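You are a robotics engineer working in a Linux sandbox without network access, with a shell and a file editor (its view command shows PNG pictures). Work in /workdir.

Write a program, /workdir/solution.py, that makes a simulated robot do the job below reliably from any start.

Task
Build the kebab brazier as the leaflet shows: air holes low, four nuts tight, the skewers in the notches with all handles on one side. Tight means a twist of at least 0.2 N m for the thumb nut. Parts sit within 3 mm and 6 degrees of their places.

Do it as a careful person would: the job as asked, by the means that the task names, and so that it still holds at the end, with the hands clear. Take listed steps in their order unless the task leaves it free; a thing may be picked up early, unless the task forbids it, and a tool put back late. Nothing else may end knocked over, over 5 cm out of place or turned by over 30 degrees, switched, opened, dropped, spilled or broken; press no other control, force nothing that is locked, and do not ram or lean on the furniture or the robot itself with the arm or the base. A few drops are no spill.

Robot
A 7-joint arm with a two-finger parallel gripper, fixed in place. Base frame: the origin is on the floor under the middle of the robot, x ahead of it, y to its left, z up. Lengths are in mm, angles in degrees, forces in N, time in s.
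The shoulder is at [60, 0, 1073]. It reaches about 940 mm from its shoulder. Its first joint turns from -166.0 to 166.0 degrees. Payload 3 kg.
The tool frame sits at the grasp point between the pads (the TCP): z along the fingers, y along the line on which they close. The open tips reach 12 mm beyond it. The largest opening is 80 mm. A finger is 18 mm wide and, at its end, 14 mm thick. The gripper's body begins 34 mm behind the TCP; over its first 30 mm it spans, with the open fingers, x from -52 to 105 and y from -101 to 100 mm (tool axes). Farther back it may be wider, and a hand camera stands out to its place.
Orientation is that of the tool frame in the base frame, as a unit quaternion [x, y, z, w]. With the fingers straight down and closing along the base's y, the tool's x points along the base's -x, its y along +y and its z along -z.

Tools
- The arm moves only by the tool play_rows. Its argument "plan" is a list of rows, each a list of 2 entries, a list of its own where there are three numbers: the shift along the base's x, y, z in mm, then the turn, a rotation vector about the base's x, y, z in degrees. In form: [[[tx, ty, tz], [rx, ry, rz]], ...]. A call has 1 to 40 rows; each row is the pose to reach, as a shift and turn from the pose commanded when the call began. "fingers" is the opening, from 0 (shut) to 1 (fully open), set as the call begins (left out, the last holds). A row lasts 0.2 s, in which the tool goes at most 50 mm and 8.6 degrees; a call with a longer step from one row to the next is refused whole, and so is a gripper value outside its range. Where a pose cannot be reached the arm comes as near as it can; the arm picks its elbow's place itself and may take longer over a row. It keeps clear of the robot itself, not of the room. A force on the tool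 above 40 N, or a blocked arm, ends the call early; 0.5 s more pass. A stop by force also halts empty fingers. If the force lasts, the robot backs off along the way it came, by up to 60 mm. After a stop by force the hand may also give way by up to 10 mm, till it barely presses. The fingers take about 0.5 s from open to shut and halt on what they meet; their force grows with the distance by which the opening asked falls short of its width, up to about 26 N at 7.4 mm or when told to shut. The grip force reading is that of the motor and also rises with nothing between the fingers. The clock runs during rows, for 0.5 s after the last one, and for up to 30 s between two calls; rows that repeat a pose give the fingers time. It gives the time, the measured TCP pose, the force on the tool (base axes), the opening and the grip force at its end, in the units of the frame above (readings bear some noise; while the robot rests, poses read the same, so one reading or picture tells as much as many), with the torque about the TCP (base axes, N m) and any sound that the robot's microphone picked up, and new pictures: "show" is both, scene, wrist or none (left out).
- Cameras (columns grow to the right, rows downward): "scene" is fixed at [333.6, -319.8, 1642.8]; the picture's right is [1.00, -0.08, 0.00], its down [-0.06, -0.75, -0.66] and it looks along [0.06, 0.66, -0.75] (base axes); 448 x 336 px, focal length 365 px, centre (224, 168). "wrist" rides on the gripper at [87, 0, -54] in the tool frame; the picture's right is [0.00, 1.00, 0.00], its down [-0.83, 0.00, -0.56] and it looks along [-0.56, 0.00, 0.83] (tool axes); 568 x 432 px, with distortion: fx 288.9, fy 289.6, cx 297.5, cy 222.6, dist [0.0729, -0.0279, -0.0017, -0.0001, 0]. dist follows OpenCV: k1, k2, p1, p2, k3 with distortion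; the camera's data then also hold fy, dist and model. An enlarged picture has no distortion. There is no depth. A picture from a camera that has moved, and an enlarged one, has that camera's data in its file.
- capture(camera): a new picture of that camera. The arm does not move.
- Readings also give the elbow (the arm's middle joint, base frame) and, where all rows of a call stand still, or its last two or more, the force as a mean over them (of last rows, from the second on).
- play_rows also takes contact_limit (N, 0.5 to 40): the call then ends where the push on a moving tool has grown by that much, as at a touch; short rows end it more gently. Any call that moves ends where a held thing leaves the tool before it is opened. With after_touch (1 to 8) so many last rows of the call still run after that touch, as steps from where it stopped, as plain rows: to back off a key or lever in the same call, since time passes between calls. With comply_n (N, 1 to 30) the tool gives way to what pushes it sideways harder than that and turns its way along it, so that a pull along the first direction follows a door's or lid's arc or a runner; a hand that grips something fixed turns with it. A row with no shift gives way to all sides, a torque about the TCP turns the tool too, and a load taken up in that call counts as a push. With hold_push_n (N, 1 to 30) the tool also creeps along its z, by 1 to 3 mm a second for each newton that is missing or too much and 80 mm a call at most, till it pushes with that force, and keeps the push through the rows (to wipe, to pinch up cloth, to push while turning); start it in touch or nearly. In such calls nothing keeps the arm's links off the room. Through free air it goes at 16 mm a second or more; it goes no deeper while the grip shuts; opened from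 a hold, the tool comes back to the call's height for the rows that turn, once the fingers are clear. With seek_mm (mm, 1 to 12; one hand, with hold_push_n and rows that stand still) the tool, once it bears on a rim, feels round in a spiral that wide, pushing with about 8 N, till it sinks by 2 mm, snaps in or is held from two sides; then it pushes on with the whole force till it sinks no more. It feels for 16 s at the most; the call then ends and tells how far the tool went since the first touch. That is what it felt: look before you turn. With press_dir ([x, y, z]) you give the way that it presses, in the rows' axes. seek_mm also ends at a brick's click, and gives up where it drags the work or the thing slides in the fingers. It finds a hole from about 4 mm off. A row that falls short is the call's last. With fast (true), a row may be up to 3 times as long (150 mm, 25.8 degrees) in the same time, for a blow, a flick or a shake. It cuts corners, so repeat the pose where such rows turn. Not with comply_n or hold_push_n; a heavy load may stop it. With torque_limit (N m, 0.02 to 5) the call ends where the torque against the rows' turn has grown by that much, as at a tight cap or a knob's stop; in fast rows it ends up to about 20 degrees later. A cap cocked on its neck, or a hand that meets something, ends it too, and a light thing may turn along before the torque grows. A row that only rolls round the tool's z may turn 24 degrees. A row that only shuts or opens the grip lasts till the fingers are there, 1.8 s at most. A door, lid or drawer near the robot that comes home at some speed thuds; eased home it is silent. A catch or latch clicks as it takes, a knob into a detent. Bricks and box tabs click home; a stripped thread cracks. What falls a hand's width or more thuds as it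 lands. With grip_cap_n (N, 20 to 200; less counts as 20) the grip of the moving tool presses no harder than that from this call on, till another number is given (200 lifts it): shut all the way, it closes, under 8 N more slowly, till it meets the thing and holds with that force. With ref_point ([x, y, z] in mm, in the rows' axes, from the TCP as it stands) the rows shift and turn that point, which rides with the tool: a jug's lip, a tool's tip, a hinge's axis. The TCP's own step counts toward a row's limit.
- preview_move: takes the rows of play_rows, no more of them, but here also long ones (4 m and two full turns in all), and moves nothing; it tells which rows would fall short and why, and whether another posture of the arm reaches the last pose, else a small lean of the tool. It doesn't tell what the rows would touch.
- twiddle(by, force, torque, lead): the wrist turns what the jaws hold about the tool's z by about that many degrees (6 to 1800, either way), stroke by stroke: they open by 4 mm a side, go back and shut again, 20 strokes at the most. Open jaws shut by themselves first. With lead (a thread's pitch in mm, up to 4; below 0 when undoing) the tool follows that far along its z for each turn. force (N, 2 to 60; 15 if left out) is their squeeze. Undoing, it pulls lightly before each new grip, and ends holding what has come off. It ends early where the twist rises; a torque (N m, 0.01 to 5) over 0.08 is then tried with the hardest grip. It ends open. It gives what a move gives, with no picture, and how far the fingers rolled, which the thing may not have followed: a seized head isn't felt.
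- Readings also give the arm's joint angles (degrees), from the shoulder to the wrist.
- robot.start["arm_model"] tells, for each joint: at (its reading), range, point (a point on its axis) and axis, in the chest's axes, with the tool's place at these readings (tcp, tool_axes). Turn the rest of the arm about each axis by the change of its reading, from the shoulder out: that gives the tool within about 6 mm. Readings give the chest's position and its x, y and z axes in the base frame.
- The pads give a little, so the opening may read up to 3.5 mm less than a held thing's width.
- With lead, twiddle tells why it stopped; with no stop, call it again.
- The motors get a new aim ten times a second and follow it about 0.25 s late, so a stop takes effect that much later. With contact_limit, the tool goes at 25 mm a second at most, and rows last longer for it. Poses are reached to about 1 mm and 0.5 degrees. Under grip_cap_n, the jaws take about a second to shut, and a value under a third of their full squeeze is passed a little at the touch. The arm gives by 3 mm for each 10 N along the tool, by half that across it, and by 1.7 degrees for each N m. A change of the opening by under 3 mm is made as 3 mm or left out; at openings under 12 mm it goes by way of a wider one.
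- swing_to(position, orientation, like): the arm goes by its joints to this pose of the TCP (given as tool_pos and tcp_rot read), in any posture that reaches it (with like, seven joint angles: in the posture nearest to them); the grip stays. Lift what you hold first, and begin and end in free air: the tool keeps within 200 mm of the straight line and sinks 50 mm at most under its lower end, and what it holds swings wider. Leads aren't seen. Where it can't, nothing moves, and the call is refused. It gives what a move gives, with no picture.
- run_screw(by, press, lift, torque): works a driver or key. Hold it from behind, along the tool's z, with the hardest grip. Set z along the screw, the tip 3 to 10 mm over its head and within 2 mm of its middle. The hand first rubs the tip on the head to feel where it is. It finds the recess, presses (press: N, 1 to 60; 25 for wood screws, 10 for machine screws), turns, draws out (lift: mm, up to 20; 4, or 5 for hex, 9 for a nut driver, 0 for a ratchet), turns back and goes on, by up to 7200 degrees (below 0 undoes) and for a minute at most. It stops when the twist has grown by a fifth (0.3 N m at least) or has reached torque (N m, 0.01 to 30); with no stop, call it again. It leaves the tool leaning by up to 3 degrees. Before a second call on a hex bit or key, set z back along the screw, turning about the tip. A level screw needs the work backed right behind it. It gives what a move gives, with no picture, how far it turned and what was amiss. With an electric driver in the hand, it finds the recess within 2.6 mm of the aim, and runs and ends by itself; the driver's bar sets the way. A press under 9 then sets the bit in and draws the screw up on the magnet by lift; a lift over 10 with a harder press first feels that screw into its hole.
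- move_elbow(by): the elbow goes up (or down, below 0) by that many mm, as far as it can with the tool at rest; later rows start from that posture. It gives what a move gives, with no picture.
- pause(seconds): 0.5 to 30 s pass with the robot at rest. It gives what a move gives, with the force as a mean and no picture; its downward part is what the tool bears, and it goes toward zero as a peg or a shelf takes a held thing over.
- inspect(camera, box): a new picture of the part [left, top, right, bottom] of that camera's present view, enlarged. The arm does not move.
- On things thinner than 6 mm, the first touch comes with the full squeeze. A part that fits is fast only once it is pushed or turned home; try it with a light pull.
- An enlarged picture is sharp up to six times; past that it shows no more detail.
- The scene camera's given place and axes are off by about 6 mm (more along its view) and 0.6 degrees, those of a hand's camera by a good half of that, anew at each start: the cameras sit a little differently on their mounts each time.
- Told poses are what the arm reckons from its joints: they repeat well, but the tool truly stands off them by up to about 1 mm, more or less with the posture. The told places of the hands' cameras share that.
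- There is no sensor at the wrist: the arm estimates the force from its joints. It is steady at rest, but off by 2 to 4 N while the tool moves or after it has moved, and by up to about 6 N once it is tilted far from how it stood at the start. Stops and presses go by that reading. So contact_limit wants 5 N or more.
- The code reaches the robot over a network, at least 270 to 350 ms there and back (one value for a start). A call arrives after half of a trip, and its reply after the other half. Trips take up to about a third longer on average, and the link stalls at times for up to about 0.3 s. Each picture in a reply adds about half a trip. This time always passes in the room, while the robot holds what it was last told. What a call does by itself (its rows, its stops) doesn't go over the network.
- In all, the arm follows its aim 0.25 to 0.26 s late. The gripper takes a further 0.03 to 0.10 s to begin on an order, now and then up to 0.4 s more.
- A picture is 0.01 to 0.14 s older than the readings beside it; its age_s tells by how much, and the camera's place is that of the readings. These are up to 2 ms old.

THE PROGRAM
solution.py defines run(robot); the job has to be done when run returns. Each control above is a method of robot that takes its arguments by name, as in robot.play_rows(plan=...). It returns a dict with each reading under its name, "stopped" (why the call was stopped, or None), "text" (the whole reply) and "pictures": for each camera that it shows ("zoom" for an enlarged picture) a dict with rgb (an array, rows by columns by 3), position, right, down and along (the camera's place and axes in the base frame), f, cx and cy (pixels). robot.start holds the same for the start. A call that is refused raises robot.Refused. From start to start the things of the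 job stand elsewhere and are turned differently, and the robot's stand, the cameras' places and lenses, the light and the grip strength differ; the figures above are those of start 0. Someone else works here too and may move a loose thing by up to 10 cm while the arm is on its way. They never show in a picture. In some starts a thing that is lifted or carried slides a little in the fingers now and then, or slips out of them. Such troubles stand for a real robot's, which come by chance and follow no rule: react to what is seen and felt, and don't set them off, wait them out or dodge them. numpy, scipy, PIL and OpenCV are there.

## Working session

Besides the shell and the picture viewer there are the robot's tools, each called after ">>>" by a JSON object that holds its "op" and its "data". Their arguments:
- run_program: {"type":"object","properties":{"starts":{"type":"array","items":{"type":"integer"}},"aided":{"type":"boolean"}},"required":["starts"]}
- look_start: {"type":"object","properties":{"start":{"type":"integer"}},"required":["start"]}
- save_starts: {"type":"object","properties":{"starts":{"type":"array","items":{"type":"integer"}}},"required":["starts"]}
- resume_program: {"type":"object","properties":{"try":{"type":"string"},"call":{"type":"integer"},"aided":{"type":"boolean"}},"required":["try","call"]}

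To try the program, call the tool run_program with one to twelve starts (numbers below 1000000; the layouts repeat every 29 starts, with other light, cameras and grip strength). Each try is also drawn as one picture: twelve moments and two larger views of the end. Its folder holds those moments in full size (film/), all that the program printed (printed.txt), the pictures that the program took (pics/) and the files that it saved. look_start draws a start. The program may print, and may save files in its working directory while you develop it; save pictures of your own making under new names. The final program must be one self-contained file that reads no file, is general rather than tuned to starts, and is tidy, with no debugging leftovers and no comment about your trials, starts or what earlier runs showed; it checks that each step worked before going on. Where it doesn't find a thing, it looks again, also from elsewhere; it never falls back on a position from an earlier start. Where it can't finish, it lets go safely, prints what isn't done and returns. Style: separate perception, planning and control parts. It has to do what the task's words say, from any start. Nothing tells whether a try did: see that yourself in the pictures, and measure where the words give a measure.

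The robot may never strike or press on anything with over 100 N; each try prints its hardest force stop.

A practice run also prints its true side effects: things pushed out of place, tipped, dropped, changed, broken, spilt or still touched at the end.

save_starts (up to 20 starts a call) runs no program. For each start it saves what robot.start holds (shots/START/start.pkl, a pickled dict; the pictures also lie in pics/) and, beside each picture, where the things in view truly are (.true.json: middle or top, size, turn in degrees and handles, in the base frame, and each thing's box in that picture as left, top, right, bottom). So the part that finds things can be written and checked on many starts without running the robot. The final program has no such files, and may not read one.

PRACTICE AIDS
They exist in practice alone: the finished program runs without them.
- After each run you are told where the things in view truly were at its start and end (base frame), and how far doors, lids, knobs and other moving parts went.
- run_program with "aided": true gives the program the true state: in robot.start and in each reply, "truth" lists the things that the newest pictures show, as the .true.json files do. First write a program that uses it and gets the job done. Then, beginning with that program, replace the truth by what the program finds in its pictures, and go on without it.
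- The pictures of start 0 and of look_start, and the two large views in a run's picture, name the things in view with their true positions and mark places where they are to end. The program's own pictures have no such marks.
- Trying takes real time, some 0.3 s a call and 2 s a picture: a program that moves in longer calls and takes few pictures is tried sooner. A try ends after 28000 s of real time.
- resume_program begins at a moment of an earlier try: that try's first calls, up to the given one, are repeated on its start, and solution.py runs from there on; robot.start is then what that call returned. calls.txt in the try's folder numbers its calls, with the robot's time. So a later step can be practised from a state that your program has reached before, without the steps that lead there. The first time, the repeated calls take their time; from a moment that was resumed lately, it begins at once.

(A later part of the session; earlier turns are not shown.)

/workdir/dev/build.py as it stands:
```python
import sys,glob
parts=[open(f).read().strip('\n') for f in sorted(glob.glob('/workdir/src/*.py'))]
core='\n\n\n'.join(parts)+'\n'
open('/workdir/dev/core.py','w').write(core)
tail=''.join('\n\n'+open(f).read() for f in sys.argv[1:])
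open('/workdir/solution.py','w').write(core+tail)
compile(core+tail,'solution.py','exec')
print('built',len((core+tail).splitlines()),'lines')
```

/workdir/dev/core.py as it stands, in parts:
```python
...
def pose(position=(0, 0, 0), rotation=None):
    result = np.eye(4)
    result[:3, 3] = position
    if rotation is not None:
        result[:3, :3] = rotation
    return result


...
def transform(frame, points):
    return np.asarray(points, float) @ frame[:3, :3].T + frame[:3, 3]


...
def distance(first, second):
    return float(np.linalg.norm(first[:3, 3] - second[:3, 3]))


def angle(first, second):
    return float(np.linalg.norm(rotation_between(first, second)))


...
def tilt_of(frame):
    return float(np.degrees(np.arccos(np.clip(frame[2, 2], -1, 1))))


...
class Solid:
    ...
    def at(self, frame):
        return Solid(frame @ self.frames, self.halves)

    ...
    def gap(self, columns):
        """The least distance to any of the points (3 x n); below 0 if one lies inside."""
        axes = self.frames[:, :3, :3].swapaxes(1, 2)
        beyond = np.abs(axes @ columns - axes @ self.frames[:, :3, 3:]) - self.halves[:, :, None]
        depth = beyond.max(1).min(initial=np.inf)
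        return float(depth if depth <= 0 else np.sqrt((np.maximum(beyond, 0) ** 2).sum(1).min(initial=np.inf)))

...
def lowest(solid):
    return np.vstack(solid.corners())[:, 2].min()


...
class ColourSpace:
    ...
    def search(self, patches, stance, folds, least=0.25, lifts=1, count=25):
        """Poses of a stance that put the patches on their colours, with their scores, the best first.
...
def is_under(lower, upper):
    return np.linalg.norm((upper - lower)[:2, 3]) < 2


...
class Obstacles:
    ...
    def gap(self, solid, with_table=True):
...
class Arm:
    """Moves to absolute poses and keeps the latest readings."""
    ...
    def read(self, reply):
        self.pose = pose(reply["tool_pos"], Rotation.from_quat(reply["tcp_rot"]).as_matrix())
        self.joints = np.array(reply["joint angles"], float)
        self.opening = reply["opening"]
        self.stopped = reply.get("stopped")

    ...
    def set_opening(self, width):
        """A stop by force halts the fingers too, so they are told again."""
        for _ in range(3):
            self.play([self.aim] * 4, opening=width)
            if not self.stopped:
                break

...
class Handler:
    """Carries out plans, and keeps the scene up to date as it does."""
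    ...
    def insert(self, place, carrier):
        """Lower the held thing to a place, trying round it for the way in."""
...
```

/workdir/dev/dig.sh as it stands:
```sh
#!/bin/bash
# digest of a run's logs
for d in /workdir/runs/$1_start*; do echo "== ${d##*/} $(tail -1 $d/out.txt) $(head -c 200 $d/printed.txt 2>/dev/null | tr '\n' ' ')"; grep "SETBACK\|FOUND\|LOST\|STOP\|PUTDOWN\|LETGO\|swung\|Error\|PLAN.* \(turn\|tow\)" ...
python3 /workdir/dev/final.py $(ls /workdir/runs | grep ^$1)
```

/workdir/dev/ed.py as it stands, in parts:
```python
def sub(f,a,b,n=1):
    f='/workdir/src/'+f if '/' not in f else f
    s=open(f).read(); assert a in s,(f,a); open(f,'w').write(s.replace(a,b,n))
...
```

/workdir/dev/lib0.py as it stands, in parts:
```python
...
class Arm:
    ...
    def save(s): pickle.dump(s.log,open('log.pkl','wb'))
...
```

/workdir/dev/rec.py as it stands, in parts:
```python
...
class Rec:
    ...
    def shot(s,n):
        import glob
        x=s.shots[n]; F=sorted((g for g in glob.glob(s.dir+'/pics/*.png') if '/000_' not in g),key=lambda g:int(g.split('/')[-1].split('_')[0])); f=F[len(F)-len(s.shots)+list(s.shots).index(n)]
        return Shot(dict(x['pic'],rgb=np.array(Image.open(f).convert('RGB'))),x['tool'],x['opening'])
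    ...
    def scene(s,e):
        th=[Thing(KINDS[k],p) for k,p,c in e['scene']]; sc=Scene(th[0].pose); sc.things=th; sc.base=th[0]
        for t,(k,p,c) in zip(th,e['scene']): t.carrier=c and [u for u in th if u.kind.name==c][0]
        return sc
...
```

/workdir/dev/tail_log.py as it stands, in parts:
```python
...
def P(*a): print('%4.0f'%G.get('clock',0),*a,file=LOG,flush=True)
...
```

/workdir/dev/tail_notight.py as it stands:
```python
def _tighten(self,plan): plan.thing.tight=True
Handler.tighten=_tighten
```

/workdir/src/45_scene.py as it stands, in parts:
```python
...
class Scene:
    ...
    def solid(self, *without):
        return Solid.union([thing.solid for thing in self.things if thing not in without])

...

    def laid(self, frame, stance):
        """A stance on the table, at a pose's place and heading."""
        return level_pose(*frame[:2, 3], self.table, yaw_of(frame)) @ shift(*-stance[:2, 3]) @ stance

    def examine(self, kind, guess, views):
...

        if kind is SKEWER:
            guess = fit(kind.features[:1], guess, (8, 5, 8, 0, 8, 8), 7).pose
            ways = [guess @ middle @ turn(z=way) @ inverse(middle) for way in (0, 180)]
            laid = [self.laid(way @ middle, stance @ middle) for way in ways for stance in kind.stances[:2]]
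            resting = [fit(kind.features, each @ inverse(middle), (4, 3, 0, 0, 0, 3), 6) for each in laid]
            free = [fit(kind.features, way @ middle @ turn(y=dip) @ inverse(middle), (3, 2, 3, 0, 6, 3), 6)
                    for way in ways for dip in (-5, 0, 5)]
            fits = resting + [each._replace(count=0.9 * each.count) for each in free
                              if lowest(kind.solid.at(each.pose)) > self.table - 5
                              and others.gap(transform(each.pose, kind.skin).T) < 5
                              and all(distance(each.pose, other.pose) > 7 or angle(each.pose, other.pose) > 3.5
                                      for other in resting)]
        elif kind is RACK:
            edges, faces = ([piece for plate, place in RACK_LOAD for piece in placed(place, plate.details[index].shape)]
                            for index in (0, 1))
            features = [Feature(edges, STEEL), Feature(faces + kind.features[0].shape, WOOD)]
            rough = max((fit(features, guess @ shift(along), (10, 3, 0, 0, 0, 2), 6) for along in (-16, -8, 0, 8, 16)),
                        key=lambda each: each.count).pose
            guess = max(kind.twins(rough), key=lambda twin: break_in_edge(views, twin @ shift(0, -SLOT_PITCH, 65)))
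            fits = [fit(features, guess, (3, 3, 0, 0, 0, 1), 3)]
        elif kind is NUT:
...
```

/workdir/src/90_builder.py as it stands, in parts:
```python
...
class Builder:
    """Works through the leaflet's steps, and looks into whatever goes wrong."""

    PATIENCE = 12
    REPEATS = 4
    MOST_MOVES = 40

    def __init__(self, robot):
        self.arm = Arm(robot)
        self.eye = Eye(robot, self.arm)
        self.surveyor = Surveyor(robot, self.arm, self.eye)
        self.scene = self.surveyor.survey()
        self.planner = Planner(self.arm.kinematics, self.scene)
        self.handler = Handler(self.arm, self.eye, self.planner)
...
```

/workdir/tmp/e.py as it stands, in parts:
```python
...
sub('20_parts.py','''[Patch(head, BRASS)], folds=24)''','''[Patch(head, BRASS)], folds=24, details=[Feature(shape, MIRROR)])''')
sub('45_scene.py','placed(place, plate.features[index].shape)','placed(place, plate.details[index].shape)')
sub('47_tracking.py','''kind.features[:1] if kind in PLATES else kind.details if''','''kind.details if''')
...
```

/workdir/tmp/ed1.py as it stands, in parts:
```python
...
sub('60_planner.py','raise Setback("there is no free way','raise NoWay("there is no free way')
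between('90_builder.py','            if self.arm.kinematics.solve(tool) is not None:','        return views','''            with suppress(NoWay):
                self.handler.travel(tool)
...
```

```bash
cd /workdir; python3 - <<'EOF'
import sys; sys.path.insert(0,'dev')
from ed import *
sub('90_builder.py','''    PATIENCE = 12
    REPEATS = 4
    MOST_MOVES = 40''','''    PATIENCE = 16
    REPEATS = 6
    MOST_MOVES = 45''')
sub('45_scene.py','''            fits = resting + [each._replace(count=0.9 * each.count) for each in free
                              if lowest(kind.solid.at(each.pose)) > self.table - 5
                              and others.gap(transform(each.pose, kind.skin).T) < 5
                              and all(distance(each.pose, other.pose) > 7 or angle(each.pose, other.pose) > 3.5
                                      for other in resting)]
''','''            fits = resting + [each._replace(count=0.9 * each.count) for each in free
                              if all(distance(each.pose, other.pose) > 7 or angle(each.pose, other.pose) > 3.5
                                     for other in resting)]
            fits = [each for each in fits if self.is_borne(kind, each.pose)] or resting
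''')
sub('45_scene.py','''    def laid(self, frame, stance):''','''    def is_borne(self, kind, frame):
        """Whether a thing would lie on the table or on something, at a pose."""
        height = lowest(kind.solid.at(frame)) - self.table
        return height > -5 and (height < 2 and tilt_of(frame) < 4 or self.solid().gap(transform(frame, kind.skin).T) < 5)

    def laid(self, frame, stance):''')
EOF
python3 dev/build.py dev/tail_log.py; (timeout 550 bash dev/par2.sh tmp/d8.py 042_start95 042_start96 042_start97 042_start98 042_start99 042_start100 041_start92 041_start94 041_start91 041_start93 041_start89 041_start76 041_start73 041_start71 040_start62 040_start67 040_start77 040_start87 040_start88 040_start90| sed 's/grae.*leat [0-9/]*//')
cat > dev/tail_stress.py <<'EOF'
import zlib
class Stress:
    p=0.3; armed=None; rng=None; kinds=None; count={}
_lift,_play=Handler.lift,Arm.play
def lift(h,thing):
    S=Stress
    if S.rng is None:
        S.rng=np.random.default_rng(zlib.crc32(h.scene.base.pose.tobytes())); S.h=h
    S.armed=None
    if S.rng.random()<STRESS.get(thing.kind.name,0) and S.count.get(thing.kind,0)<3:
        S.count[thing.kind]=S.count.get(thing.kind,0)+1
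        S.armed='lift' if S.rng.random()<0.2 else 'rise' if S.rng.random()<0.25 else 'way'
    _lift(h,thing)
def play(a,poses,opening=None,**o):
    S=Stress
    if S.armed and S.h.held is not None and not o and opening is None:
        up=is_under(a.aim,poses[-1])
        if S.armed=='lift' or S.armed=='rise' and up and S.seen or not up and len(poses)>4:
            k=len(poses)-1 if S.armed=='lift' else int(S.rng.integers(1,len(poses)-(0 if up else 1)))
            P('DROP',S.armed,k,len(poses)); S.armed=None
            _play(a,poses[:k]); _play(a,(poses[k:]+poses[-1:]*3)[:3],a.opening+14); a.set_opening(0); a.stopped='dropped'; S.seen=False
            return
        S.seen=True
    else: S.seen=False
    _play(a,poses,opening,**o)
Stress.seen=False
Handler.lift,Arm.play=lift,play
STRESS={'post':0.2,'long plate':0.4,'short plate':0.4,'grate':0.4,'rail':0.45,'nut':0.35,'skewer':0.3}
EOF
```

```text
built 2767 lines
95  sker 73/70   skewer [-0.6  2.1  1.8 -0.3]
97  sker 67/62  
99  sker 76/78  
92  sker 71/58   skewer [-2.7  2.1 -0.9 -0.5]
91  sker 63/73  
89  sker 74/62   rail [ 2.7  0.8  0.1 -0.2]
73  sker 73/66   nut [-0.2  1.2  0.2 -3. ] nut [ 27.5 -41.4   0.2  -3. ] nut [  14.5 -109.8    0.2    6.4] nut [ 145.6 -217.8    0.2    6.4]
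62  sker 65/77   nut [-0.1 -0.7  0.5  4. ] nut [ -69.  -375.5    0.5   -1.6] nut [ 199.8 -424.1    0.5   -3.6]
77  sker 74/78  
88  sker 64/71   skewer [0.2 2.6 0.3 0.3]
96  sker 78/61  
98  sker 35/73 (1:24)  
100  sker 80/53  
94  sker 66/71   nut [ 1.  -0.1  0.4 -6.6] nut [ -7.4 -75.4   0.4  -6.6] nut [ 273.9 -281.7    0.4   -6.6]
93  sker 74/62   skewer [-2.7  1.7  0.9 -1.8]
76  sker 75/61   skewer [ 0.1  2.4 -1.   1.2]
71  sker 74/55   grate [ 0.8 -1.5 -4.1  0.3] rail [-0.9 -1.2 -3.6 -0.5] rail [-0.1 -0.9 -3.6 -0.6] long plate [ 0.7 -0.8 -3.6 -0.3] long plate [ 0.6 -0.3 -3.6 -0.3] short plate [ 0.8 -0.8 -3.6 -0.3] short plate [ 0.8 -0.8 -3.6 -0.3] post [-2.3 -0.5 -3.6 -0.8] post [-1.4 -0.7 -3.6 -0.7] post [-1.2 -0.2 -3.6  0.7] post [-1.2 -1.9 -3.6  0.3] skewer [-1.2 -0.  -3.6  0.9] skewer [ 0.5 -0.5 -3.1  0.2] skewer [ 0.9 -1.3 -3.1  0.1] skewer [ 0.1 -1.9 -3.1  0.4]
67  sker 64/77  
87  sker 68/83  
90  sker 46/73  
```

```bash
cd /workdir; python3 dev/build.py dev/tail_log.py dev/tail_notight.py dev/tail_stress.py; sed -i 's/"SETBACK\\|FOUND/"Not done\\|SETBACK\\|FOUND/' dev/dig.sh
```

```text
built 2801 lines
```

>>> {"op": "run_program", "data": {"starts": [101,103,104,106,116,117,118,119], "aided": true}}

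```text
start 101: the program ran to its end; ended at 1386 s after 669 calls; force stops 0; side effects: none; picture: runs/043_start101/film.png
truly, at the start (base frame, mm): corner post middle [569.0, 2.0, 771.0], turned 26.0 degrees; corner post middle [591.0, -135.0, 771.0], turned -32.0 degrees; corner post middle [801.0, 142.0, 771.0], turned -15.0 degrees; corner post middle [628.0, -212.0, 771.0], turned 132.0 degrees; long plate middle [808.0, 305.0, 775.0], turned -113.0 degrees; short plate middle [794.0, 380.0, 775.0], turned -113.0 degrees; notched rail middle [502.0, 296.0, 749.0], turned -93.0 degrees; long plate middle [847.0, 288.0, 775.0], turned -113.0 degrees; short plate middle [745.0, 262.0, 775.0], turned -113.0 degrees; notched rail middle [556.0, 198.0, 749.0], turned -94.0 degrees; coal grate middle [649.0, 287.0, 766.0], turned -93.0 degrees; short skewer middle [692.0, -426.0, 765.0], turned -94.0 degrees; short skewer middle [741.0, -291.0, 764.0], turned -92.0 degrees; short skewer middle [740.0, -335.0, 764.0], turned -92.0 degrees; short skewer middle [739.0, -379.0, 764.0], turned -92.0 degrees; short skewer middle [673.0, -525.0, 746.0], turned -109.0 degrees
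truly, at the end (base frame, mm): corner post middle [683.0, 64.0, 789.0], turned 86.0 degrees; corner post middle [793.0, -165.0, 789.0], turned -90.0 degrees; corner post middle [793.0, 64.0, 789.0], turned 5.0 degrees; corner post middle [683.0, -165.0, 789.0], turned -180.0 degrees; long plate middle [683.0, -50.0, 788.0], turned -90.0 degrees; short plate middle [737.0, 64.0, 788.0], turned 0.0 degrees; notched rail middle [683.0, -51.0, 829.0], turned -90.0 degrees; long plate middle [793.0, -50.0, 788.0], turned -90.0 degrees; short plate middle [739.0, -166.0, 788.0], turned 180.0 degrees; notched rail middle [735.0, 98.0, 798.0], turned -86.0 degrees; coal grate middle [738.0, -50.0, 784.0], turned -90.0 degrees; short skewer middle [692.0, -426.0, 765.0], turned -94.0 degrees; short skewer middle [741.0, -291.0, 764.0], turned -92.0 degrees; short skewer middle [740.0, -335.0, 764.0], turned -92.0 degrees; short skewer middle [739.0, -379.0, 764.0], turned -92.0 degrees; short skewer middle [673.0, -525.0, 746.0], turned -109.0 degrees
Not done: no rail can be taken.
1 rail(s) not in place
4 nut(s) not in place
5 skewer(s) not in place

start 103: the program ran to its end; ended at 518 s after 242 calls; force stops 0; side effects: none; picture: runs/043_start103/film.png
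truly, at the start (base frame, mm): corner post middle [404.0, 297.0, 771.0], turned 173.0 degrees; corner post middle [488.0, 159.0, 771.0], turned -101.0 degrees; corner post middle [401.0, 229.0, 771.0], turned 47.0 degrees; corner post middle [613.0, 455.0, 771.0], turned -12.0 degrees; long plate middle [314.0, 709.0, 775.0], turned -36.0 degrees; short plate middle [237.0, 712.0, 775.0], turned -36.0 degrees; notched rail middle [102.0, 484.0, 749.0], turned -50.0 degrees; long plate middle [338.0, 743.0, 775.0], turned -36.0 degrees; short plate middle [341.0, 637.0, 775.0], turned -36.0 degrees; notched rail middle [167.0, 516.0, 749.0], turned -52.0 degrees; coal grate middle [215.0, 608.0, 766.0], turned -50.0 degrees; short skewer middle [630.0, 268.0, 764.0], turned -47.0 degrees; short skewer middle [660.0, 236.0, 764.0], turned -47.0 degrees; short skewer middle [690.0, 204.0, 764.0], turned -47.0 degrees; short skewer middle [722.0, 128.0, 768.0], turned -52.0 degrees; short skewer middle [814.0, 51.0, 746.0], turned -70.0 degrees
truly, at the end (base frame, mm): corner post middle [607.0, 373.0, 789.0], turned 135.0 degrees; corner post middle [529.0, 296.0, 789.0], turned 45.0 degrees; corner post middle [366.0, 459.0, 789.0], turned 135.0 degrees; corner post middle [444.0, 536.0, 789.0], turned 45.0 degrees; long plate middle [448.0, 377.0, 788.0], turned -45.0 degrees; short plate middle [237.0, 712.0, 775.0], turned -36.0 degrees; notched rail middle [102.0, 484.0, 749.0], turned -50.0 degrees; long plate middle [483.0, 435.0, 759.0], turned -40.0 degrees; short plate middle [341.0, 637.0, 775.0], turned -36.0 degrees; notched rail middle [167.0, 516.0, 749.0], turned -52.0 degrees; coal grate middle [215.0, 608.0, 766.0], turned -50.0 degrees;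 short skewer middle [630.0, 268.0, 764.0], turned -47.0 degrees; short skewer middle [660.0, 236.0, 764.0], turned -47.0 degrees; short skewer middle [690.0, 204.0, 764.0], turned -47.0 degrees; short skewer middle [722.0, 128.0, 768.0], turned -52.0 degrees; short skewer middle [814.0, 51.0, 746.0], turned -70.0 degrees
Not done: no long plate can be taken.
1 long plate(s) not in place
2 short plate(s) not in place
1 grate(s) not in place
2 rail(s) not in place
4 nut(s) not in place
5 skewer(s) not in place

start 104: the program ran to its end; ended at 703 s after 360 calls; force stops 0; side effects: none; picture: runs/043_start104/film.png
truly, at the start (base frame, mm): corner post middle [300.0, 469.0, 771.0], turned -167.0 degrees; corner post middle [435.0, 189.0, 771.0], turned 70.0 degrees; corner post middle [223.0, 511.0, 771.0], turned 11.0 degrees; corner post middle [381.0, 326.0, 771.0], turned -178.0 degrees; long plate middle [379.0, 695.0, 775.0], turned -45.0 degrees; short plate middle [304.0, 710.0, 775.0], turned -45.0 degrees; notched rail middle [121.0, 532.0, 749.0], turned -47.0 degrees; long plate middle [408.0, 724.0, 775.0], turned -45.0 degrees; short plate middle [394.0, 620.0, 775.0], turned -45.0 degrees; notched rail middle [100.0, 638.0, 749.0], turned -51.0 degrees; coal grate middle [236.0, 649.0, 766.0], turned -50.0 degrees; short skewer middle [720.0, 301.0, 764.0], turned -52.0 degrees; short skewer middle [747.0, 266.0, 764.0], turned -52.0 degrees; short skewer middle [573.0, 78.0, 746.0], turned -148.0 degrees; short skewer middle [801.0, 197.0, 764.0], turned -52.0 degrees; short skewer middle [828.0, 162.0, 764.0], turned -52.0 degrees
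truly, at the end (base frame, mm): corner post middle [479.0, 572.0, 789.0], turned 45.0 degrees; corner post middle [565.0, 332.0, 789.0], turned 135.0 degrees; corner post middle [401.0, 494.0, 789.0], turned -45.0 degrees; corner post middle [642.0, 410.0, 789.0], turned 135.0 degrees; long plate middle [483.0, 412.0, 788.0], turned -45.0 degrees; short plate middle [349.0, 605.0, 751.0], turned -45.0 degrees; notched rail middle [121.0, 532.0, 749.0], turned -47.0 degrees; long plate middle [561.0, 491.0, 788.0], turned -45.0 degrees; short plate middle [604.0, 371.0, 788.0], turned -135.0 degrees; notched rail middle [100.0, 638.0, 749.0], turned -51.0 degrees; coal grate middle [236.0, 649.0, 766.0], turned -50.0 degrees; short skewer middle [720.0, 301.0, 764.0], turned -52.0 degrees; short skewer middle [747.0, 266.0, 764.0], turned -52.0 degrees; short skewer middle [573.0, 78.0, 746.0], turned -148.0 degrees; short skewer middle [801.0, 197.0, 764.0], turned -52.0 degrees; short skewer middle [828.0, 162.0, 764.0], turned -52.0 degrees
Not done: no short plate can be taken.
1 short plate(s) not in place
1 grate(s) not in place
2 rail(s) not in place
4 nut(s) not in place
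5 skewer(s) not in place

start 106: the program ran to its end; ended at 1264 s after 716 calls; force stops 0; side effects: none; picture: runs/043_start106/film.png
truly, at the start (base frame, mm): corner post middle [402.0, 411.0, 771.0], turned -27.0 degrees; corner post middle [456.0, 288.0, 771.0], turned 173.0 degrees; corner post middle [781.0, 355.0, 771.0], turned -75.0 degrees; corner post middle [471.0, 349.0, 771.0], turned -28.0 degrees; long plate middle [420.0, 666.0, 775.0], turned -58.0 degrees; short plate middle [350.0, 698.0, 775.0], turned -58.0 degrees; notched rail middle [175.0, 487.0, 749.0], turned -44.0 degrees; long plate middle [455.0, 689.0, 775.0], turned -58.0 degrees; short plate middle [418.0, 590.0, 775.0], turned -58.0 degrees; notched rail middle [250.0, 485.0, 749.0], turned -41.0 degrees; coal grate middle [298.0, 575.0, 766.0], turned -53.0 degrees; short skewer middle [733.0, 221.0, 764.0], turned -45.0 degrees; short skewer middle [764.0, 190.0, 764.0], turned -45.0 degrees; short skewer middle [837.0, 184.0, 764.0], turned 135.0 degrees; short skewer middle [826.0, 128.0, 764.0], turned -45.0 degrees; short skewer middle [850.0, 25.0, 746.0], turned -50.0 degrees
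truly, at the end (base frame, mm): corner post middle [471.0, 423.0, 789.0], turned -134.0 degrees; corner post middle [550.0, 501.0, 789.0], turned -135.0 degrees; corner post middle [713.0, 338.0, 789.0], turned 45.0 degrees; corner post middle [635.0, 260.0, 789.0], turned -45.0 degrees; long plate middle [554.0, 342.0, 788.0], turned -45.0 degrees; short plate middle [510.0, 461.0, 788.0], turned 45.0 degrees; notched rail middle [553.0, 341.0, 829.0], turned -45.0 degrees; long plate middle [631.0, 420.0, 788.0], turned -45.0 degrees; short plate middle [674.0, 300.0, 788.0], turned -134.0 degrees; notched rail middle [631.0, 419.0, 829.0], turned -45.0 degrees; coal grate middle [592.0, 380.0, 784.0], turned -45.0 degrees; short skewer middle [548.0, 391.0, 829.0], turned -46.0 degrees; short skewer middle [522.0, 418.0, 829.0], turned -46.0 degrees; short skewer middle [630.0, 311.0, 831.0], turned -45.0 degrees; short skewer middle [575.0, 363.0, 829.0], turned -46.0 degrees; short skewer middle [601.0, 336.0, 829.0], turned -46.0 degrees

start 116: the program ran to its end; ended at 1325 s after 630 calls; force stops 0; side effects: none; picture: runs/043_start116/film.png
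truly, at the start (base frame, mm): corner post middle [287.0, 336.0, 771.0], turned -158.0 degrees; corner post middle [423.0, 654.0, 771.0], turned -127.0 degrees; corner post middle [183.0, 349.0, 771.0], turned -143.0 degrees; corner post middle [464.0, 529.0, 771.0], turned 22.0 degrees; long plate middle [212.0, 778.0, 775.0], turned -50.0 degrees; short plate middle [139.0, 800.0, 775.0], turned -50.0 degrees; notched rail middle [4.0, 521.0, 749.0], turned -48.0 degrees; long plate middle [244.0, 805.0, 775.0], turned -50.0 degrees; short plate middle [222.0, 702.0, 775.0], turned -50.0 degrees; notched rail middle [51.0, 549.0, 749.0], turned -47.0 degrees; coal grate middle [103.0, 623.0, 766.0], turned -36.0 degrees; short skewer middle [498.0, 275.0, 764.0], turned -46.0 degrees; short skewer middle [696.0, 111.0, 746.0], turned -28.0 degrees; short skewer middle [592.0, 257.0, 764.0], turned -47.0 degrees; short skewer middle [623.0, 225.0, 764.0], turned -47.0 degrees; short skewer middle [653.0, 193.0, 764.0], turned -47.0 degrees
truly, at the end (base frame, mm): corner post middle [423.0, 331.0, 789.0], turned -45.0 degrees; corner post middle [337.0, 572.0, 789.0], turned 135.0 degrees; corner post middle [260.0, 494.0, 789.0], turned -134.0 degrees; corner post middle [501.0, 409.0, 789.0], turned 45.0 degrees; long plate middle [341.0, 412.0, 788.0], turned -45.0 degrees; short plate middle [298.0, 533.0, 788.0], turned 45.0 degrees; notched rail middle [419.0, 491.0, 829.0], turned -45.0 degrees; long plate middle [420.0, 491.0, 788.0], turned -45.0 degrees; short plate middle [463.0, 370.0, 788.0], turned -134.0 degrees; notched rail middle [336.0, 512.0, 816.0], turned -31.0 degrees; coal grate middle [381.0, 451.0, 784.0], turned -45.0 degrees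; short skewer middle [498.0, 275.0, 764.0], turned -46.0 degrees; short skewer middle [696.0, 111.0, 746.0], turned -28.0 degrees; short skewer middle [592.0, 257.0, 764.0], turned -47.0 degrees; short skewer middle [623.0, 225.0, 764.0], turned -47.0 degrees; short skewer middle [653.0, 193.0, 764.0], turned -47.0 degrees
Not done: no rail can be taken.
1 rail(s) not in place
4 nut(s) not in place
5 skewer(s) not in place

start 117: the program ran to its end; ended at 1503 s after 641 calls; force stops 0; side effects: none; picture: runs/043_start117/film.png
truly, at the start (base frame, mm): corner post middle [561.0, 616.0, 771.0], turned -60.0 degrees; corner post middle [580.0, 106.0, 771.0], turned 66.0 degrees; corner post middle [512.0, 313.0, 771.0], turned -76.0 degrees; corner post middle [300.0, 449.0, 771.0], turned 48.0 degrees; long plate middle [393.0, 706.0, 775.0], turned -37.0 degrees; short plate middle [317.0, 710.0, 775.0], turned -37.0 degrees; notched rail middle [166.0, 485.0, 749.0], turned -47.0 degrees; long plate middle [418.0, 739.0, 775.0], turned -37.0 degrees; short plate middle [420.0, 634.0, 775.0], turned -37.0 degrees; notched rail middle [165.0, 557.0, 749.0], turned -46.0 degrees; coal grate middle [279.0, 588.0, 766.0], turned -52.0 degrees; short skewer middle [701.0, 279.0, 766.0], turned -37.0 degrees; short skewer middle [772.0, 278.0, 764.0], turned -36.0 degrees; short skewer middle [808.0, 252.0, 764.0], turned -36.0 degrees; short skewer middle [887.0, 102.0, 746.0], turned -56.0 degrees; short skewer middle [879.0, 201.0, 764.0], turned -36.0 degrees
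truly, at the end (base frame, mm): corner post middle [515.0, 536.0, 789.0], turned 132.0 degrees; corner post middle [599.0, 296.0, 789.0], turned 45.0 degrees; corner post middle [677.0, 374.0, 789.0], turned -135.0 degrees; corner post middle [437.0, 459.0, 789.0], turned -45.0 degrees; long plate middle [518.0, 378.0, 788.0], turned -45.0 degrees; short plate middle [307.0, 701.0, 775.0], turned -35.0 degrees; notched rail middle [166.0, 485.0, 749.0], turned -47.0 degrees; long plate middle [397.0, 651.0, 775.0], turned 124.0 degrees; short plate middle [437.0, 668.0, 775.0], turned -35.0 degrees; notched rail middle [165.0, 557.0, 749.0], turned -46.0 degrees; coal grate middle [292.0, 576.0, 766.0], turned 128.0 degrees; short skewer middle [701.0, 279.0, 766.0], turned -37.0 degrees; short skewer middle [772.0, 278.0, 764.0], turned -36.0 degrees; short skewer middle [808.0, 252.0, 764.0], turned -36.0 degrees; short skewer middle [887.0, 102.0, 746.0], turned -56.0 degrees; short skewer middle [879.0, 201.0, 764.0], turned -36.0 degrees
Not done: the grate does not go in.
1 long plate(s) not in place
2 short plate(s) not in place
1 grate(s) not in place
2 rail(s) not in place
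4 nut(s) not in place
5 skewer(s) not in place

start 118: the program ran to its end; ended at 649 s after 332 calls; force stops 0; side effects: none; picture: runs/043_start118/film.png
truly, at the start (base frame, mm): corner post middle [446.0, 274.0, 771.0], turned -31.0 degrees; corner post middle [420.0, 315.0, 771.0], turned 107.0 degrees; corner post middle [413.0, 217.0, 771.0], turned -41.0 degrees; corner post middle [339.0, 395.0, 771.0], turned 25.0 degrees; long plate middle [340.0, 664.0, 775.0], turned -43.0 degrees; short plate middle [264.0, 677.0, 775.0], turned -43.0 degrees; notched rail middle [129.0, 460.0, 749.0], turned -53.0 degrees; long plate middle [368.0, 694.0, 775.0], turned -43.0 degrees; short plate middle [357.0, 589.0, 775.0], turned -43.0 degrees; notched rail middle [177.0, 498.0, 749.0], turned -45.0 degrees; coal grate middle [276.0, 541.0, 766.0], turned -52.0 degrees; short skewer middle [793.0, -17.0, 746.0], turned 126.0 degrees; short skewer middle [671.0, 216.0, 746.0], turned -20.0 degrees; short skewer middle [793.0, 204.0, 764.0], turned -50.0 degrees; short skewer middle [821.0, 170.0, 764.0], turned -50.0 degrees; short skewer middle [849.0, 136.0, 764.0], turned -50.0 degrees
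truly, at the end (base frame, mm): corner post middle [480.0, 501.0, 789.0], turned 43.0 degrees; corner post middle [642.0, 338.0, 789.0], turned -131.0 degrees; corner post middle [564.0, 260.0, 789.0], turned 42.0 degrees; corner post middle [402.0, 423.0, 789.0], turned -135.0 degrees; long plate middle [483.0, 342.0, 788.0], turned -45.0 degrees; short plate middle [605.0, 299.0, 788.0], turned -135.0 degrees; notched rail middle [129.0, 460.0, 749.0], turned -53.0 degrees; long plate middle [560.0, 418.0, 788.0], turned -45.0 degrees; short plate middle [484.0, 429.0, 759.0], turned -62.0 degrees; notched rail middle [177.0, 498.0, 749.0], turned -45.0 degrees; coal grate middle [276.0, 541.0, 766.0], turned -52.0 degrees; short skewer middle [793.0, -17.0, 746.0], turned 126.0 degrees; short skewer middle [671.0, 216.0, 746.0], turned -20.0 degrees; short skewer middle [793.0, 204.0, 764.0], turned -50.0 degrees; short skewer middle [821.0, 170.0, 764.0], turned -50.0 degrees; short skewer middle [849.0, 136.0, 764.0], turned -50.0 degrees
Not done: no short plate can be taken.
1 short plate(s) not in place
1 grate(s) not in place
2 rail(s) not in place
4 nut(s) not in place
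5 skewer(s) not in place

start 119: the program ran to its end; ended at 761 s after 362 calls; force stops 0; side effects: none; picture: runs/043_start119/film.png
truly, at the start (base frame, mm): corner post middle [105.0, 503.0, 771.0], turned 134.0 degrees; corner post middle [385.0, 354.0, 771.0], turned 38.0 degrees; corner post middle [531.0, 155.0, 771.0], turned -106.0 degrees; corner post middle [393.0, 430.0, 771.0], turned 93.0 degrees; long plate middle [359.0, 748.0, 775.0], turned -53.0 degrees; short plate middle [287.0, 773.0, 775.0], turned -53.0 degrees; notched rail middle [123.0, 553.0, 749.0], turned -42.0 degrees; long plate middle [392.0, 773.0, 775.0], turned -53.0 degrees; short plate middle [364.0, 672.0, 775.0], turned -53.0 degrees; notched rail middle [222.0, 529.0, 749.0], turned -49.0 degrees; coal grate middle [300.0, 612.0, 766.0], turned 131.0 degrees; short skewer middle [792.0, 83.0, 746.0], turned 124.0 degrees; short skewer middle [613.0, 294.0, 746.0], turned -34.0 degrees; short skewer middle [770.0, 315.0, 764.0], turned -53.0 degrees; short skewer middle [756.0, 198.0, 764.0], turned -45.0 degrees; short skewer middle [787.0, 167.0, 764.0], turned -45.0 degrees
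truly, at the end (base frame, mm): corner post middle [402.0, 494.0, 789.0], turned 134.0 degrees; corner post middle [565.0, 331.0, 789.0], turned -43.0 degrees; corner post middle [479.0, 572.0, 789.0], turned -44.0 degrees; corner post middle [643.0, 410.0, 789.0], turned 45.0 degrees; long plate middle [484.0, 413.0, 788.0], turned -45.0 degrees; short plate middle [287.0, 773.0, 775.0], turned -53.0 degrees; notched rail middle [123.0, 553.0, 749.0], turned -42.0 degrees; long plate middle [521.0, 527.0, 765.0], turned 82.0 degrees; short plate middle [364.0, 671.0, 775.0], turned -53.0 degrees; notched rail middle [222.0, 529.0, 749.0], turned -49.0 degrees; coal grate middle [300.0, 612.0, 766.0], turned 131.0 degrees; short skewer middle [792.0, 83.0, 746.0], turned 124.0 degrees; short skewer middle [613.0, 294.0, 746.0], turned -34.0 degrees; short skewer middle [770.0, 315.0, 764.0], turned -53.0 degrees; short skewer middle [756.0, 198.0, 764.0], turned -45.0 degrees; short skewer middle [787.0, 167.0, 764.0], turned -45.0 degrees
Not done: no long plate can be taken.
1 long plate(s) not in place
2 short plate(s) not in place
1 grate(s) not in place
2 rail(s) not in place
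4 nut(s) not in place
5 skewer(s) not in place
```

```bash
cd /workdir; for d in runs/043_start*; do echo "== ${d##*/}"; grep "DROP\|SETBACK\|FOUND\|LOST\|PUTDOWN\|LETGO\|swung\|Error\|PLAN.* \(turn\|tow\)" $d/out.txt | grep -v "slipped out" | cut -c1-125 | awk '{k=$0; sub(/^ *[0-9]+ /,"",k); gsub(/[-0-9.#]+/,"",k); gsub(/ +/," ",k); c[k]++; if (c[k]<=2 || $0 ~ /DROP|PLAN/) print}' ; done | sed 's/ERR.*tilt/tilt/; s/array//g; s/  */ /g' | head -150
```

```text
== 043_start101
 321 DROP lift 3 4
 349 FOUND short plate [-312. 6. 35.] tilt 0 rack tilt 0/0
 410 DROP rise 1 2
 438 FOUND short plate [-433. 52. 35.] tilt 6 rack tilt 6/7
 553 DROP way 9 19
 580 LOST ['rail'] [([502.0, 296.0, 749.0], 0), ([735.0, 98.0, 798.0], 152)]
 657 FOUND rail [-18. -16. 142.] tilt 9 None tilt 9/152
 692 LOST ['rail'] [([502.0, 296.0, 749.0], 0), ([735.0, 98.0, 798.0], 152)]
 761 SETBACK #380 no rail can be taken [([-18., -16., 142.])]
 855 SETBACK #429 no rail can be taken [([-18., -16., 142.])]
== 043_start103
 297 DROP way 16 19
 325 FOUND long plate [-16. 11. 20.] tilt 91 None tilt 91/90
 325 SETBACK #170 no long plate can be taken [([-16., 11., 20.])]
 355 FOUND long plate [-16. 11. 20.] tilt 91 None tilt 91/90
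 355 FOUND nut [ -54. -122. 13.] tilt 0 None 
 355 SETBACK #182 no long plate can be taken [([-16., 11., 20.])]
== 043_start104
 134 DROP lift 3 4
 164 FOUND post [-169. -144. 31.] tilt 0 None tilt 0/0
 407 DROP lift 3 4
 434 FOUND short plate [-338. 29. 35.] tilt 0 rack tilt 0/0
 454 DROP lift 3 4
 481 FOUND short plate [-340. 29. 35.] tilt 0 rack tilt 0/0
 506 DROP way 10 25
 533 FOUND short plate [-230. -13. 11.] tilt 71 None tilt 71/73
 533 SETBACK #288 no short plate can be taken [([-230., -13., 11.])]
 562 FOUND short plate [-230. -13. 11.] tilt 71 None tilt 71/73
 562 SETBACK #300 no short plate can be taken [([-230., -13., 11.])]
== 043_start106
 261 FOUND post [149. 110. 31.] tilt 0 None tilt 0/0
 315 DROP lift 3 4
 342 FOUND long plate [-325. 79. 35.] tilt 2 rack tilt 2/3
 732 DROP way 14 22
 760 FOUND nut [-186. -37. 13.] tilt 0 None 
 780 DROP way 32 40
 812 FOUND nut [-146. 51. 13.] tilt 0 None 
 823 SETBACK #453 the nut is not where it was [([-146., 51., 13.])]
 861 DROP rise 4 5
1127 DROP way 13 40
1154 FOUND skewer [249. -28. 20.] tilt 6 None tilt 6/45
1212 FOUND skewer [ 77. -21. 90.] tilt 1 None tilt 1/48
== 043_start116
 143 DROP way 4 8
 171 FOUND post [ 78. -87. 31.] tilt 0 None tilt 0/0
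 499 SETBACK #258 the rail seems to have been moved [([-302., -166., 9.])]
 523 FOUND rail [-250. -168. 9.] tilt 0 None tilt 0/0
 548 DROP way 13 20
 576 LOST ['rail'] [([4.0, 521.0, 749.0], 0), ([331.0, 517.0, 817.0], 17)]
 687 DROP way 9 24
 716 FOUND rail [-181. -139. 9.] tilt 0 None tilt 0/0
 716 FOUND nut [-153. -226. 13.] tilt 0 None 
 716 LOST ['rail'] [([154.0, 481.0, 749.0], 0), ([331.0, 517.0, 817.0], 17)]
 884 SETBACK #430 no rail can be taken [([ -73., -453., 104.])]
 973 SETBACK #472 no rail can be taken [([-134., -452., 8.])]
 986 SETBACK #476 no rail can be taken [([ -68., -449., 99.])]
== 043_start117
 293 DROP way 10 19
 320 FOUND long plate [-167. 13. 25.] tilt 89 None tilt 89/90
 320 PLAN #167 turn long plate [-167. -17. 25.] -> [-310. 89. 113.] w60 x-25 p32 r0>p-60 r0 t90 cost 49 open 75.0 73.0
 349 DROP way 12 39
 382 FOUND long plate [-213. -27. 22.] tilt 90 None tilt 90/91
 382 FOUND grate [-318. -75. 26.] tilt 0 None tilt 0/0
 382 PLAN #196 turn short plate [-251. 56. 5.] -> [-259. 97. 5.] w3 x0 p0 r6>p0 r0 t0 cost 1 open 23.0 16.0
 469 FOUND short plate [-262. 97. 35.] tilt 1 rack tilt 1/0
 469 PLAN #228 turn long plate [-208. -56. 22.] -> [-304. 48. 113.] w60 x0 p41 r0>p-52 r0 t90 cost 36 open 80.0 73.0
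 496 DROP way 31 38
 533 FOUND short plate [-261. 94. 35.] tilt 6 rack tilt 6/7
 533 PLAN #255 tow short plate [-377. 38. 5.] -> [-375. 28. 5.] w3 x0 p0 r0>p0 r0 t0 cost 71 open 23.0 16.0
 605 PLAN #279 turn long plate [-348. 157. 37.] -> [-205. 57. 113.] w60 x-25 p-25 r0>p45 r0 t90 cost 36 open 80.0 73.0
 730 FOUND short plate [-286. -186. 25.] tilt 41 None tilt 41/7
 779 SETBACK #359 the grate does not go in []
 779 PUTDOWN #359 grate
 823 FOUND grate [-313. -74. 26.] tilt 0 None tilt 0/0
 823 FOUND short plate [-314. -189. 20.] tilt 36 None tilt 36/7
 884 SETBACK #400 the grate does not go in []
 884 PUTDOWN #400 grate
1034 FOUND nut [-173. -90. 13.] tilt 0 None 
1075 DROP lift 3 4
== 043_start118
 244 DROP lift 3 4
 271 FOUND long plate [-329. 70. 35.] tilt 4 rack tilt 4/5
 388 DROP way 9 20
 416 FOUND short plate [-61. 8. 20.] tilt 90 None tilt 90/90
 481 SETBACK #259 no short plate can be taken [([-61., 8., 20.])]
 506 FOUND short plate [-61. 8. 20.] tilt 90 None tilt 90/90
 506 SETBACK #272 no short plate can be taken [([-61., 8., 20.])]
== 043_start119
 93 DROP lift 3 4
 121 FOUND post [ -76. -106. 31.] tilt 0 None tilt 0/0
 175 DROP way 25 40
 179 SETBACK #95 the robot refused a move: row 1 steps farther than a row can; nothing moved []
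 179 PUTDOWN #95 post
 203 FOUND post [ -30. -111. 11.] tilt 90 None tilt 90/90
 423 DROP way 10 19
 451 FOUND long plate [-301. 92. 35.] tilt 2 rack tilt 2/2
 483 SETBACK #250 the fingers did not close on the long plate [([-301., 92., 35.])]
 506 FOUND long plate [-156. 35. 50.] tilt 3 None tilt 3/2
 532 DROP way 32 40
 564 FOUND long plate [-55. 53. 25.] tilt 93 None tilt 93/92
 564 SETBACK #290 no long plate can be taken [([-55., 53., 25.])]
 596 SETBACK #302 no long plate can be taken [([-55., 53., 25.])]
```

```bash
cd /workdir; cat > tmp/n1.py <<'EOF'
import glob,re,numpy as np,collections
runs=0; R=[]; N=collections.Counter(); per=[]
for f in sorted(glob.glob('/workdir/runs/0*/out.txt')):
    no=int(f.split('/')[-2][:3])
    if no<29 or no==43: continue
    L=open(f).read().split('\n')
    if any('DROP' in l for l in L): continue
    plan=None; c=0; g=0
    for i,l in enumerate(L):
        if ' PLAN ' in l: plan=l
        if 'grasped' in l and plan: tg=int(l.split()[0]); N[re.search(r'#\d+ \w+ ([a-z ]+) \[',plan).group(1)]+=1; g+=1
        if 'slipped out' in l and 'SETBACK' in l:
            v=[np.array(x.replace(',',' ').split(),float) for x in re.findall(r'\[([-\d., ]+)\]',plan)[:2]+re.findall(r'\[([-\d., ]+)\]',l)[:1]]
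            kind=re.search('the (.*) slipped',l).group(1); c+=1
            if len(v)<3: continue
            nxt=next((x for x in L[i+1:i+40] if 'FOUND '+kind in x or 'LOST' in x),'')
            R.append((kind,f.split('/')[-2],int(l.split()[0])-tg,round(np.linalg.norm((v[2]-v[0])[:2])),round(np.linalg.norm((v[2]-v[1])[:2])),v[2][2],re.sub(r' ERR.*|.*FOUND [a-z ]+','',nxt)[:50]))
    if g>10: runs+=1; per.append(c)
print(runs,'runs',N,collections.Counter(per)); print(collections.Counter(r[0] for r in R))
for r in sorted(R):
    if r[0] not in('post','nut','skewer'): print(*r)
print([(r[3],r[4]) for r in R if r[0] in('post','nut','skewer')])
EOF
python3 tmp/n1.py
```

```text
43 runs Counter({'skewer': 261, 'post': 225, 'nut': 210, 'long plate': 113, 'short plate': 110, 'rail': 90, 'grate': 44}) Counter({0: 23, 2: 10, 1: 5, 3: 3, 4: 2})
Counter({'post': 19, 'nut': 11, 'rail': 5, 'short plate': 4, 'skewer': 4, 'long plate': 3, 'grate': 1})
grate 042_start97 6 113 195 153.0 [-234.  -45.   38.] tilt 7 None
long plate 029_start3 2 3 328 57.0 [-317.  141.   30.] tilt 0 rack
long plate 039_start76 1 1 323 58.0 [-320.   83.   35.] tilt 0 None
long plate 042_start97 3 1 357 100.0 [-325.   82.   35.] tilt 6 rack
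rail 040_start62 6 130 262 41.0 [-271. -168.    9.] tilt 0 None
rail 040_start73 1 0 353 31.0 [-310. -223.    9.] tilt 0 None
rail 040_start87 5 57 321 108.0 [-288. -143.    9.] tilt 0 None
rail 040_start87 5 124 237 41.0 [-256. -133.    9.] tilt 0 None
rail 042_start100 5 64 358 49.0 [-337. -146.    9.] tilt 0 None
short plate 029_start15 5 5 304 161.0 [-199.   44.   22.] tilt 92 None
short plate 037_start38 2 1 280 57.0 [-392.   31.   35.] tilt 0 None
short plate 040_start71 2 2 2 56.0 [-206.   16.   35.] tilt 7 rack
short plate 040_start71 103 0 0 65.0 [-207.   40.   24.] tilt 92 None
[(11, 71), (2, 125), (1, 179), (0, 249), (66, 229), (207, 6), (45, 28), (1, 95), (180, 326), (1, 188), (1, 143), (1, 140), (1, 143), (98, 136), (1, 188), (163, 49), (74, 290), (0, 174), (119, 57), (55, 234), (225, 25), (238, 3), (2, 413), (0, 57), (191, 32), (40, 201), (518, 132), (4, 201), (1, 360), (1, 345), (27, 54), (91, 197), (46, 288), (156, 57)]
```

```bash
cd /workdir; cat > tmp/m1.py <<'EOF'
import sys; sys.path.insert(0,'/workdir/dev')
from rec import *
tiles=[]
for a in sys.argv[1:]:
    run,i,j=(a.split(':')+['0'])[:3]; R=Rec(run); r=R.d['reviews'][int(i)]
    tiles.append(cv2.resize(R.shot(r['shots'][int(j)]).picture['rgb'],None,fx=.9,fy=.9,interpolation=cv2.INTER_AREA))
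while len(tiles)%3: tiles.append(tiles[0]*0)
Image.fromarray(np.vstack([np.hstack(tiles[k:k+3]) for k in range(0,len(tiles),3)])).save('/workdir/tmp/a.png')
EOF
python3 tmp/m1.py 043_start101:2:2 043_start103:0:2 043_start104:3:2 043_start116:2:2 043_start118:1:2 043_start119:-1:2
```

```text
(no output)
```

View /workdir/tmp/a.png

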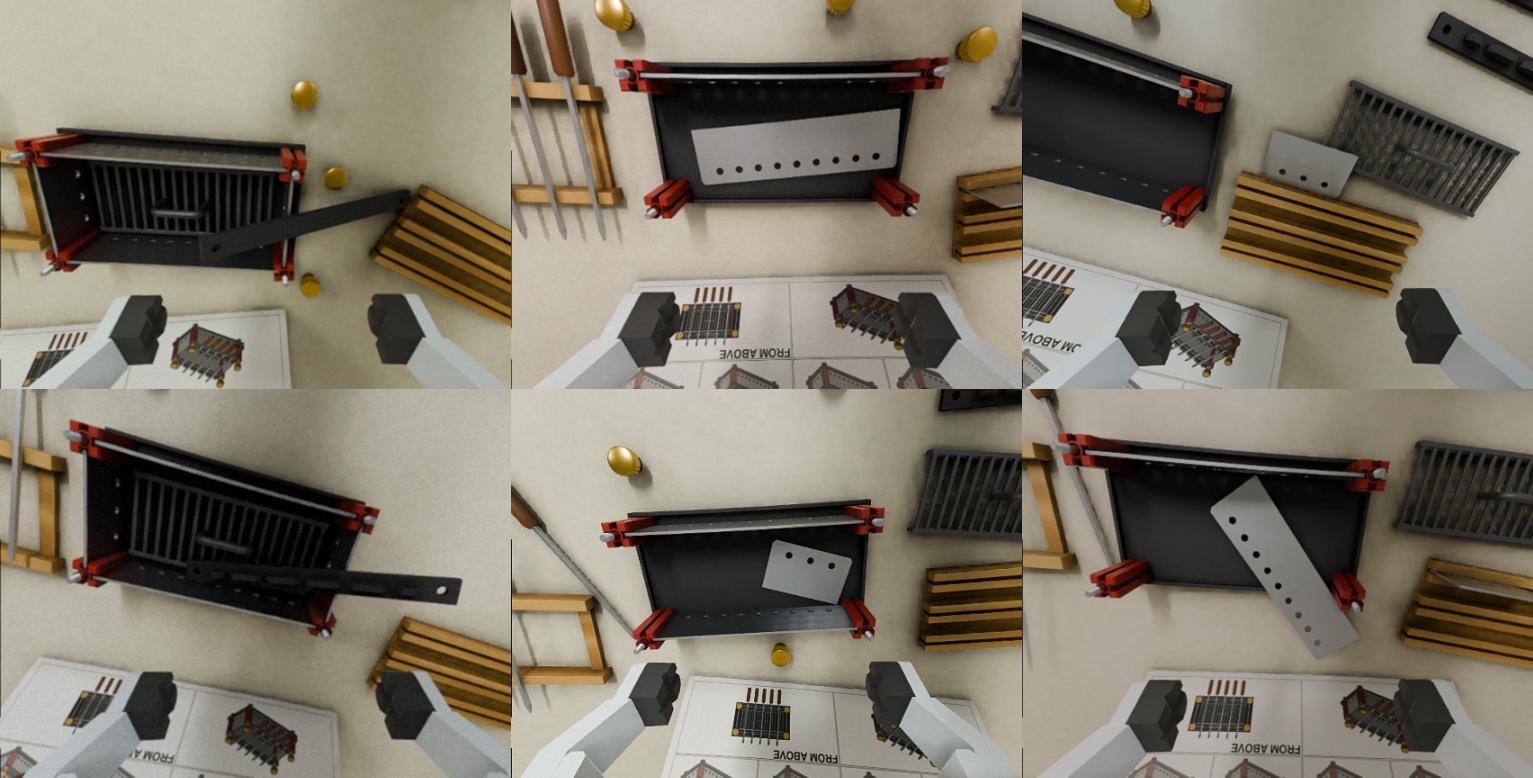

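```bash
cd /workdir; cat >> tmp/n1.py <<'EOF'
print(sorted(r[2] for r in R))
print([(r[0][0],r[2],r[3],r[4],int(r[5])) for r in sorted(R,key=lambda r:r[2]) if r[2]>4])
EOF
python3 tmp/n1.py | tail -2; grep -A3 "grasped" runs/042_start99/out.txt | grep "grasped\|base #\|held" | head -24 | cut -c1-30 | paste -sd' ' | sed 's/  */ /g'; grep "PLAN\|grasped\|base #" runs/042_start99/out.txt | awk '/PLAN/{k=$4" "$5} /grasped/{t=$1} /base/{printf "%s %d; ", k, $1-t}'
```

```text
[1, 1, 1, 1, 1, 2, 2, 2, 2, 2, 2, 2, 2, 2, 2, 2, 2, 3, 3, 4, 4, 5, 5, 5, 5, 5, 5, 5, 5, 5, 5, 5, 5, 6, 6, 6, 6, 6, 6, 6, 6, 6, 8, 9, 9, 10, 103]
[('s', 5, 5, 304, 161), ('n', 5, 66, 229, 149), ('p', 5, 45, 28, 168), ('s', 5, 74, 290, 62), ('n', 5, 119, 57, 113), ('n', 5, 55, 234, 67), ('r', 5, 57, 321, 108), ('r', 5, 124, 237, 41), ('r', 5, 64, 358, 49), ('n', 5, 40, 201, 62), ('p', 5, 27, 54, 109), ('p', 5, 91, 197, 76), ('p', 6, 11, 71, 165), ('p', 6, 207, 6, 168), ('p', 6, 98, 136, 176), ('r', 6, 130, 262, 41), ('s', 6, 225, 25, 144), ('p', 6, 238, 3, 166), ('g', 6, 113, 195, 153), ('p', 6, 46, 288, 65), ('n', 6, 156, 57, 52), ('p', 8, 180, 326, 122), ('n', 9, 163, 49, 117), ('p', 9, 191, 32, 160), ('n', 10, 518, 132, 84), ('s', 103, 0, 0, 65)]
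 98 grasped 15.0 136 grasped 21.8 144 base #70 149/211 [ 0.3 146 held #72 216/237 [-0. 171 grasped 21.8 178 base #90 211/231 [ 0.5 180 held #92 213/234 [ 0.2 204 grasped 21.8 216 base #110 184/213 [-0.6 218 held #112 220/238 [ 0.1 242 grasped 21.8 250 base #130 193/225 [-0.7 252 held #132 195/219 [ 0.6 277 grasped 2.4 286 base #150 263/320 [-0.4 316 grasped 2.4 325 base #172 125/168 [-0.3 356 grasped 2.0 365 base #194 192/222 [-0.2 394 grasped 2.0 405 base #216 133/191 [-0. 435 grasped 7.5 443 base #238 0/0 [0. 0. 0. 445 held #240 1330/1541 [ 0
seat post 8; seat post 7; seat post 12; seat post 8; seat long 9; seat long 9; seat short 9; seat short 11; seat grate 8; seat rail 9; seat rail 9; seat nut 11; seat nut 8; seat nut 8; seat nut 11; seat skewer 9; seat skewer 27; seat skewer 13; seat skewer 7; seat skewer 11; seat skewer 44; 
```

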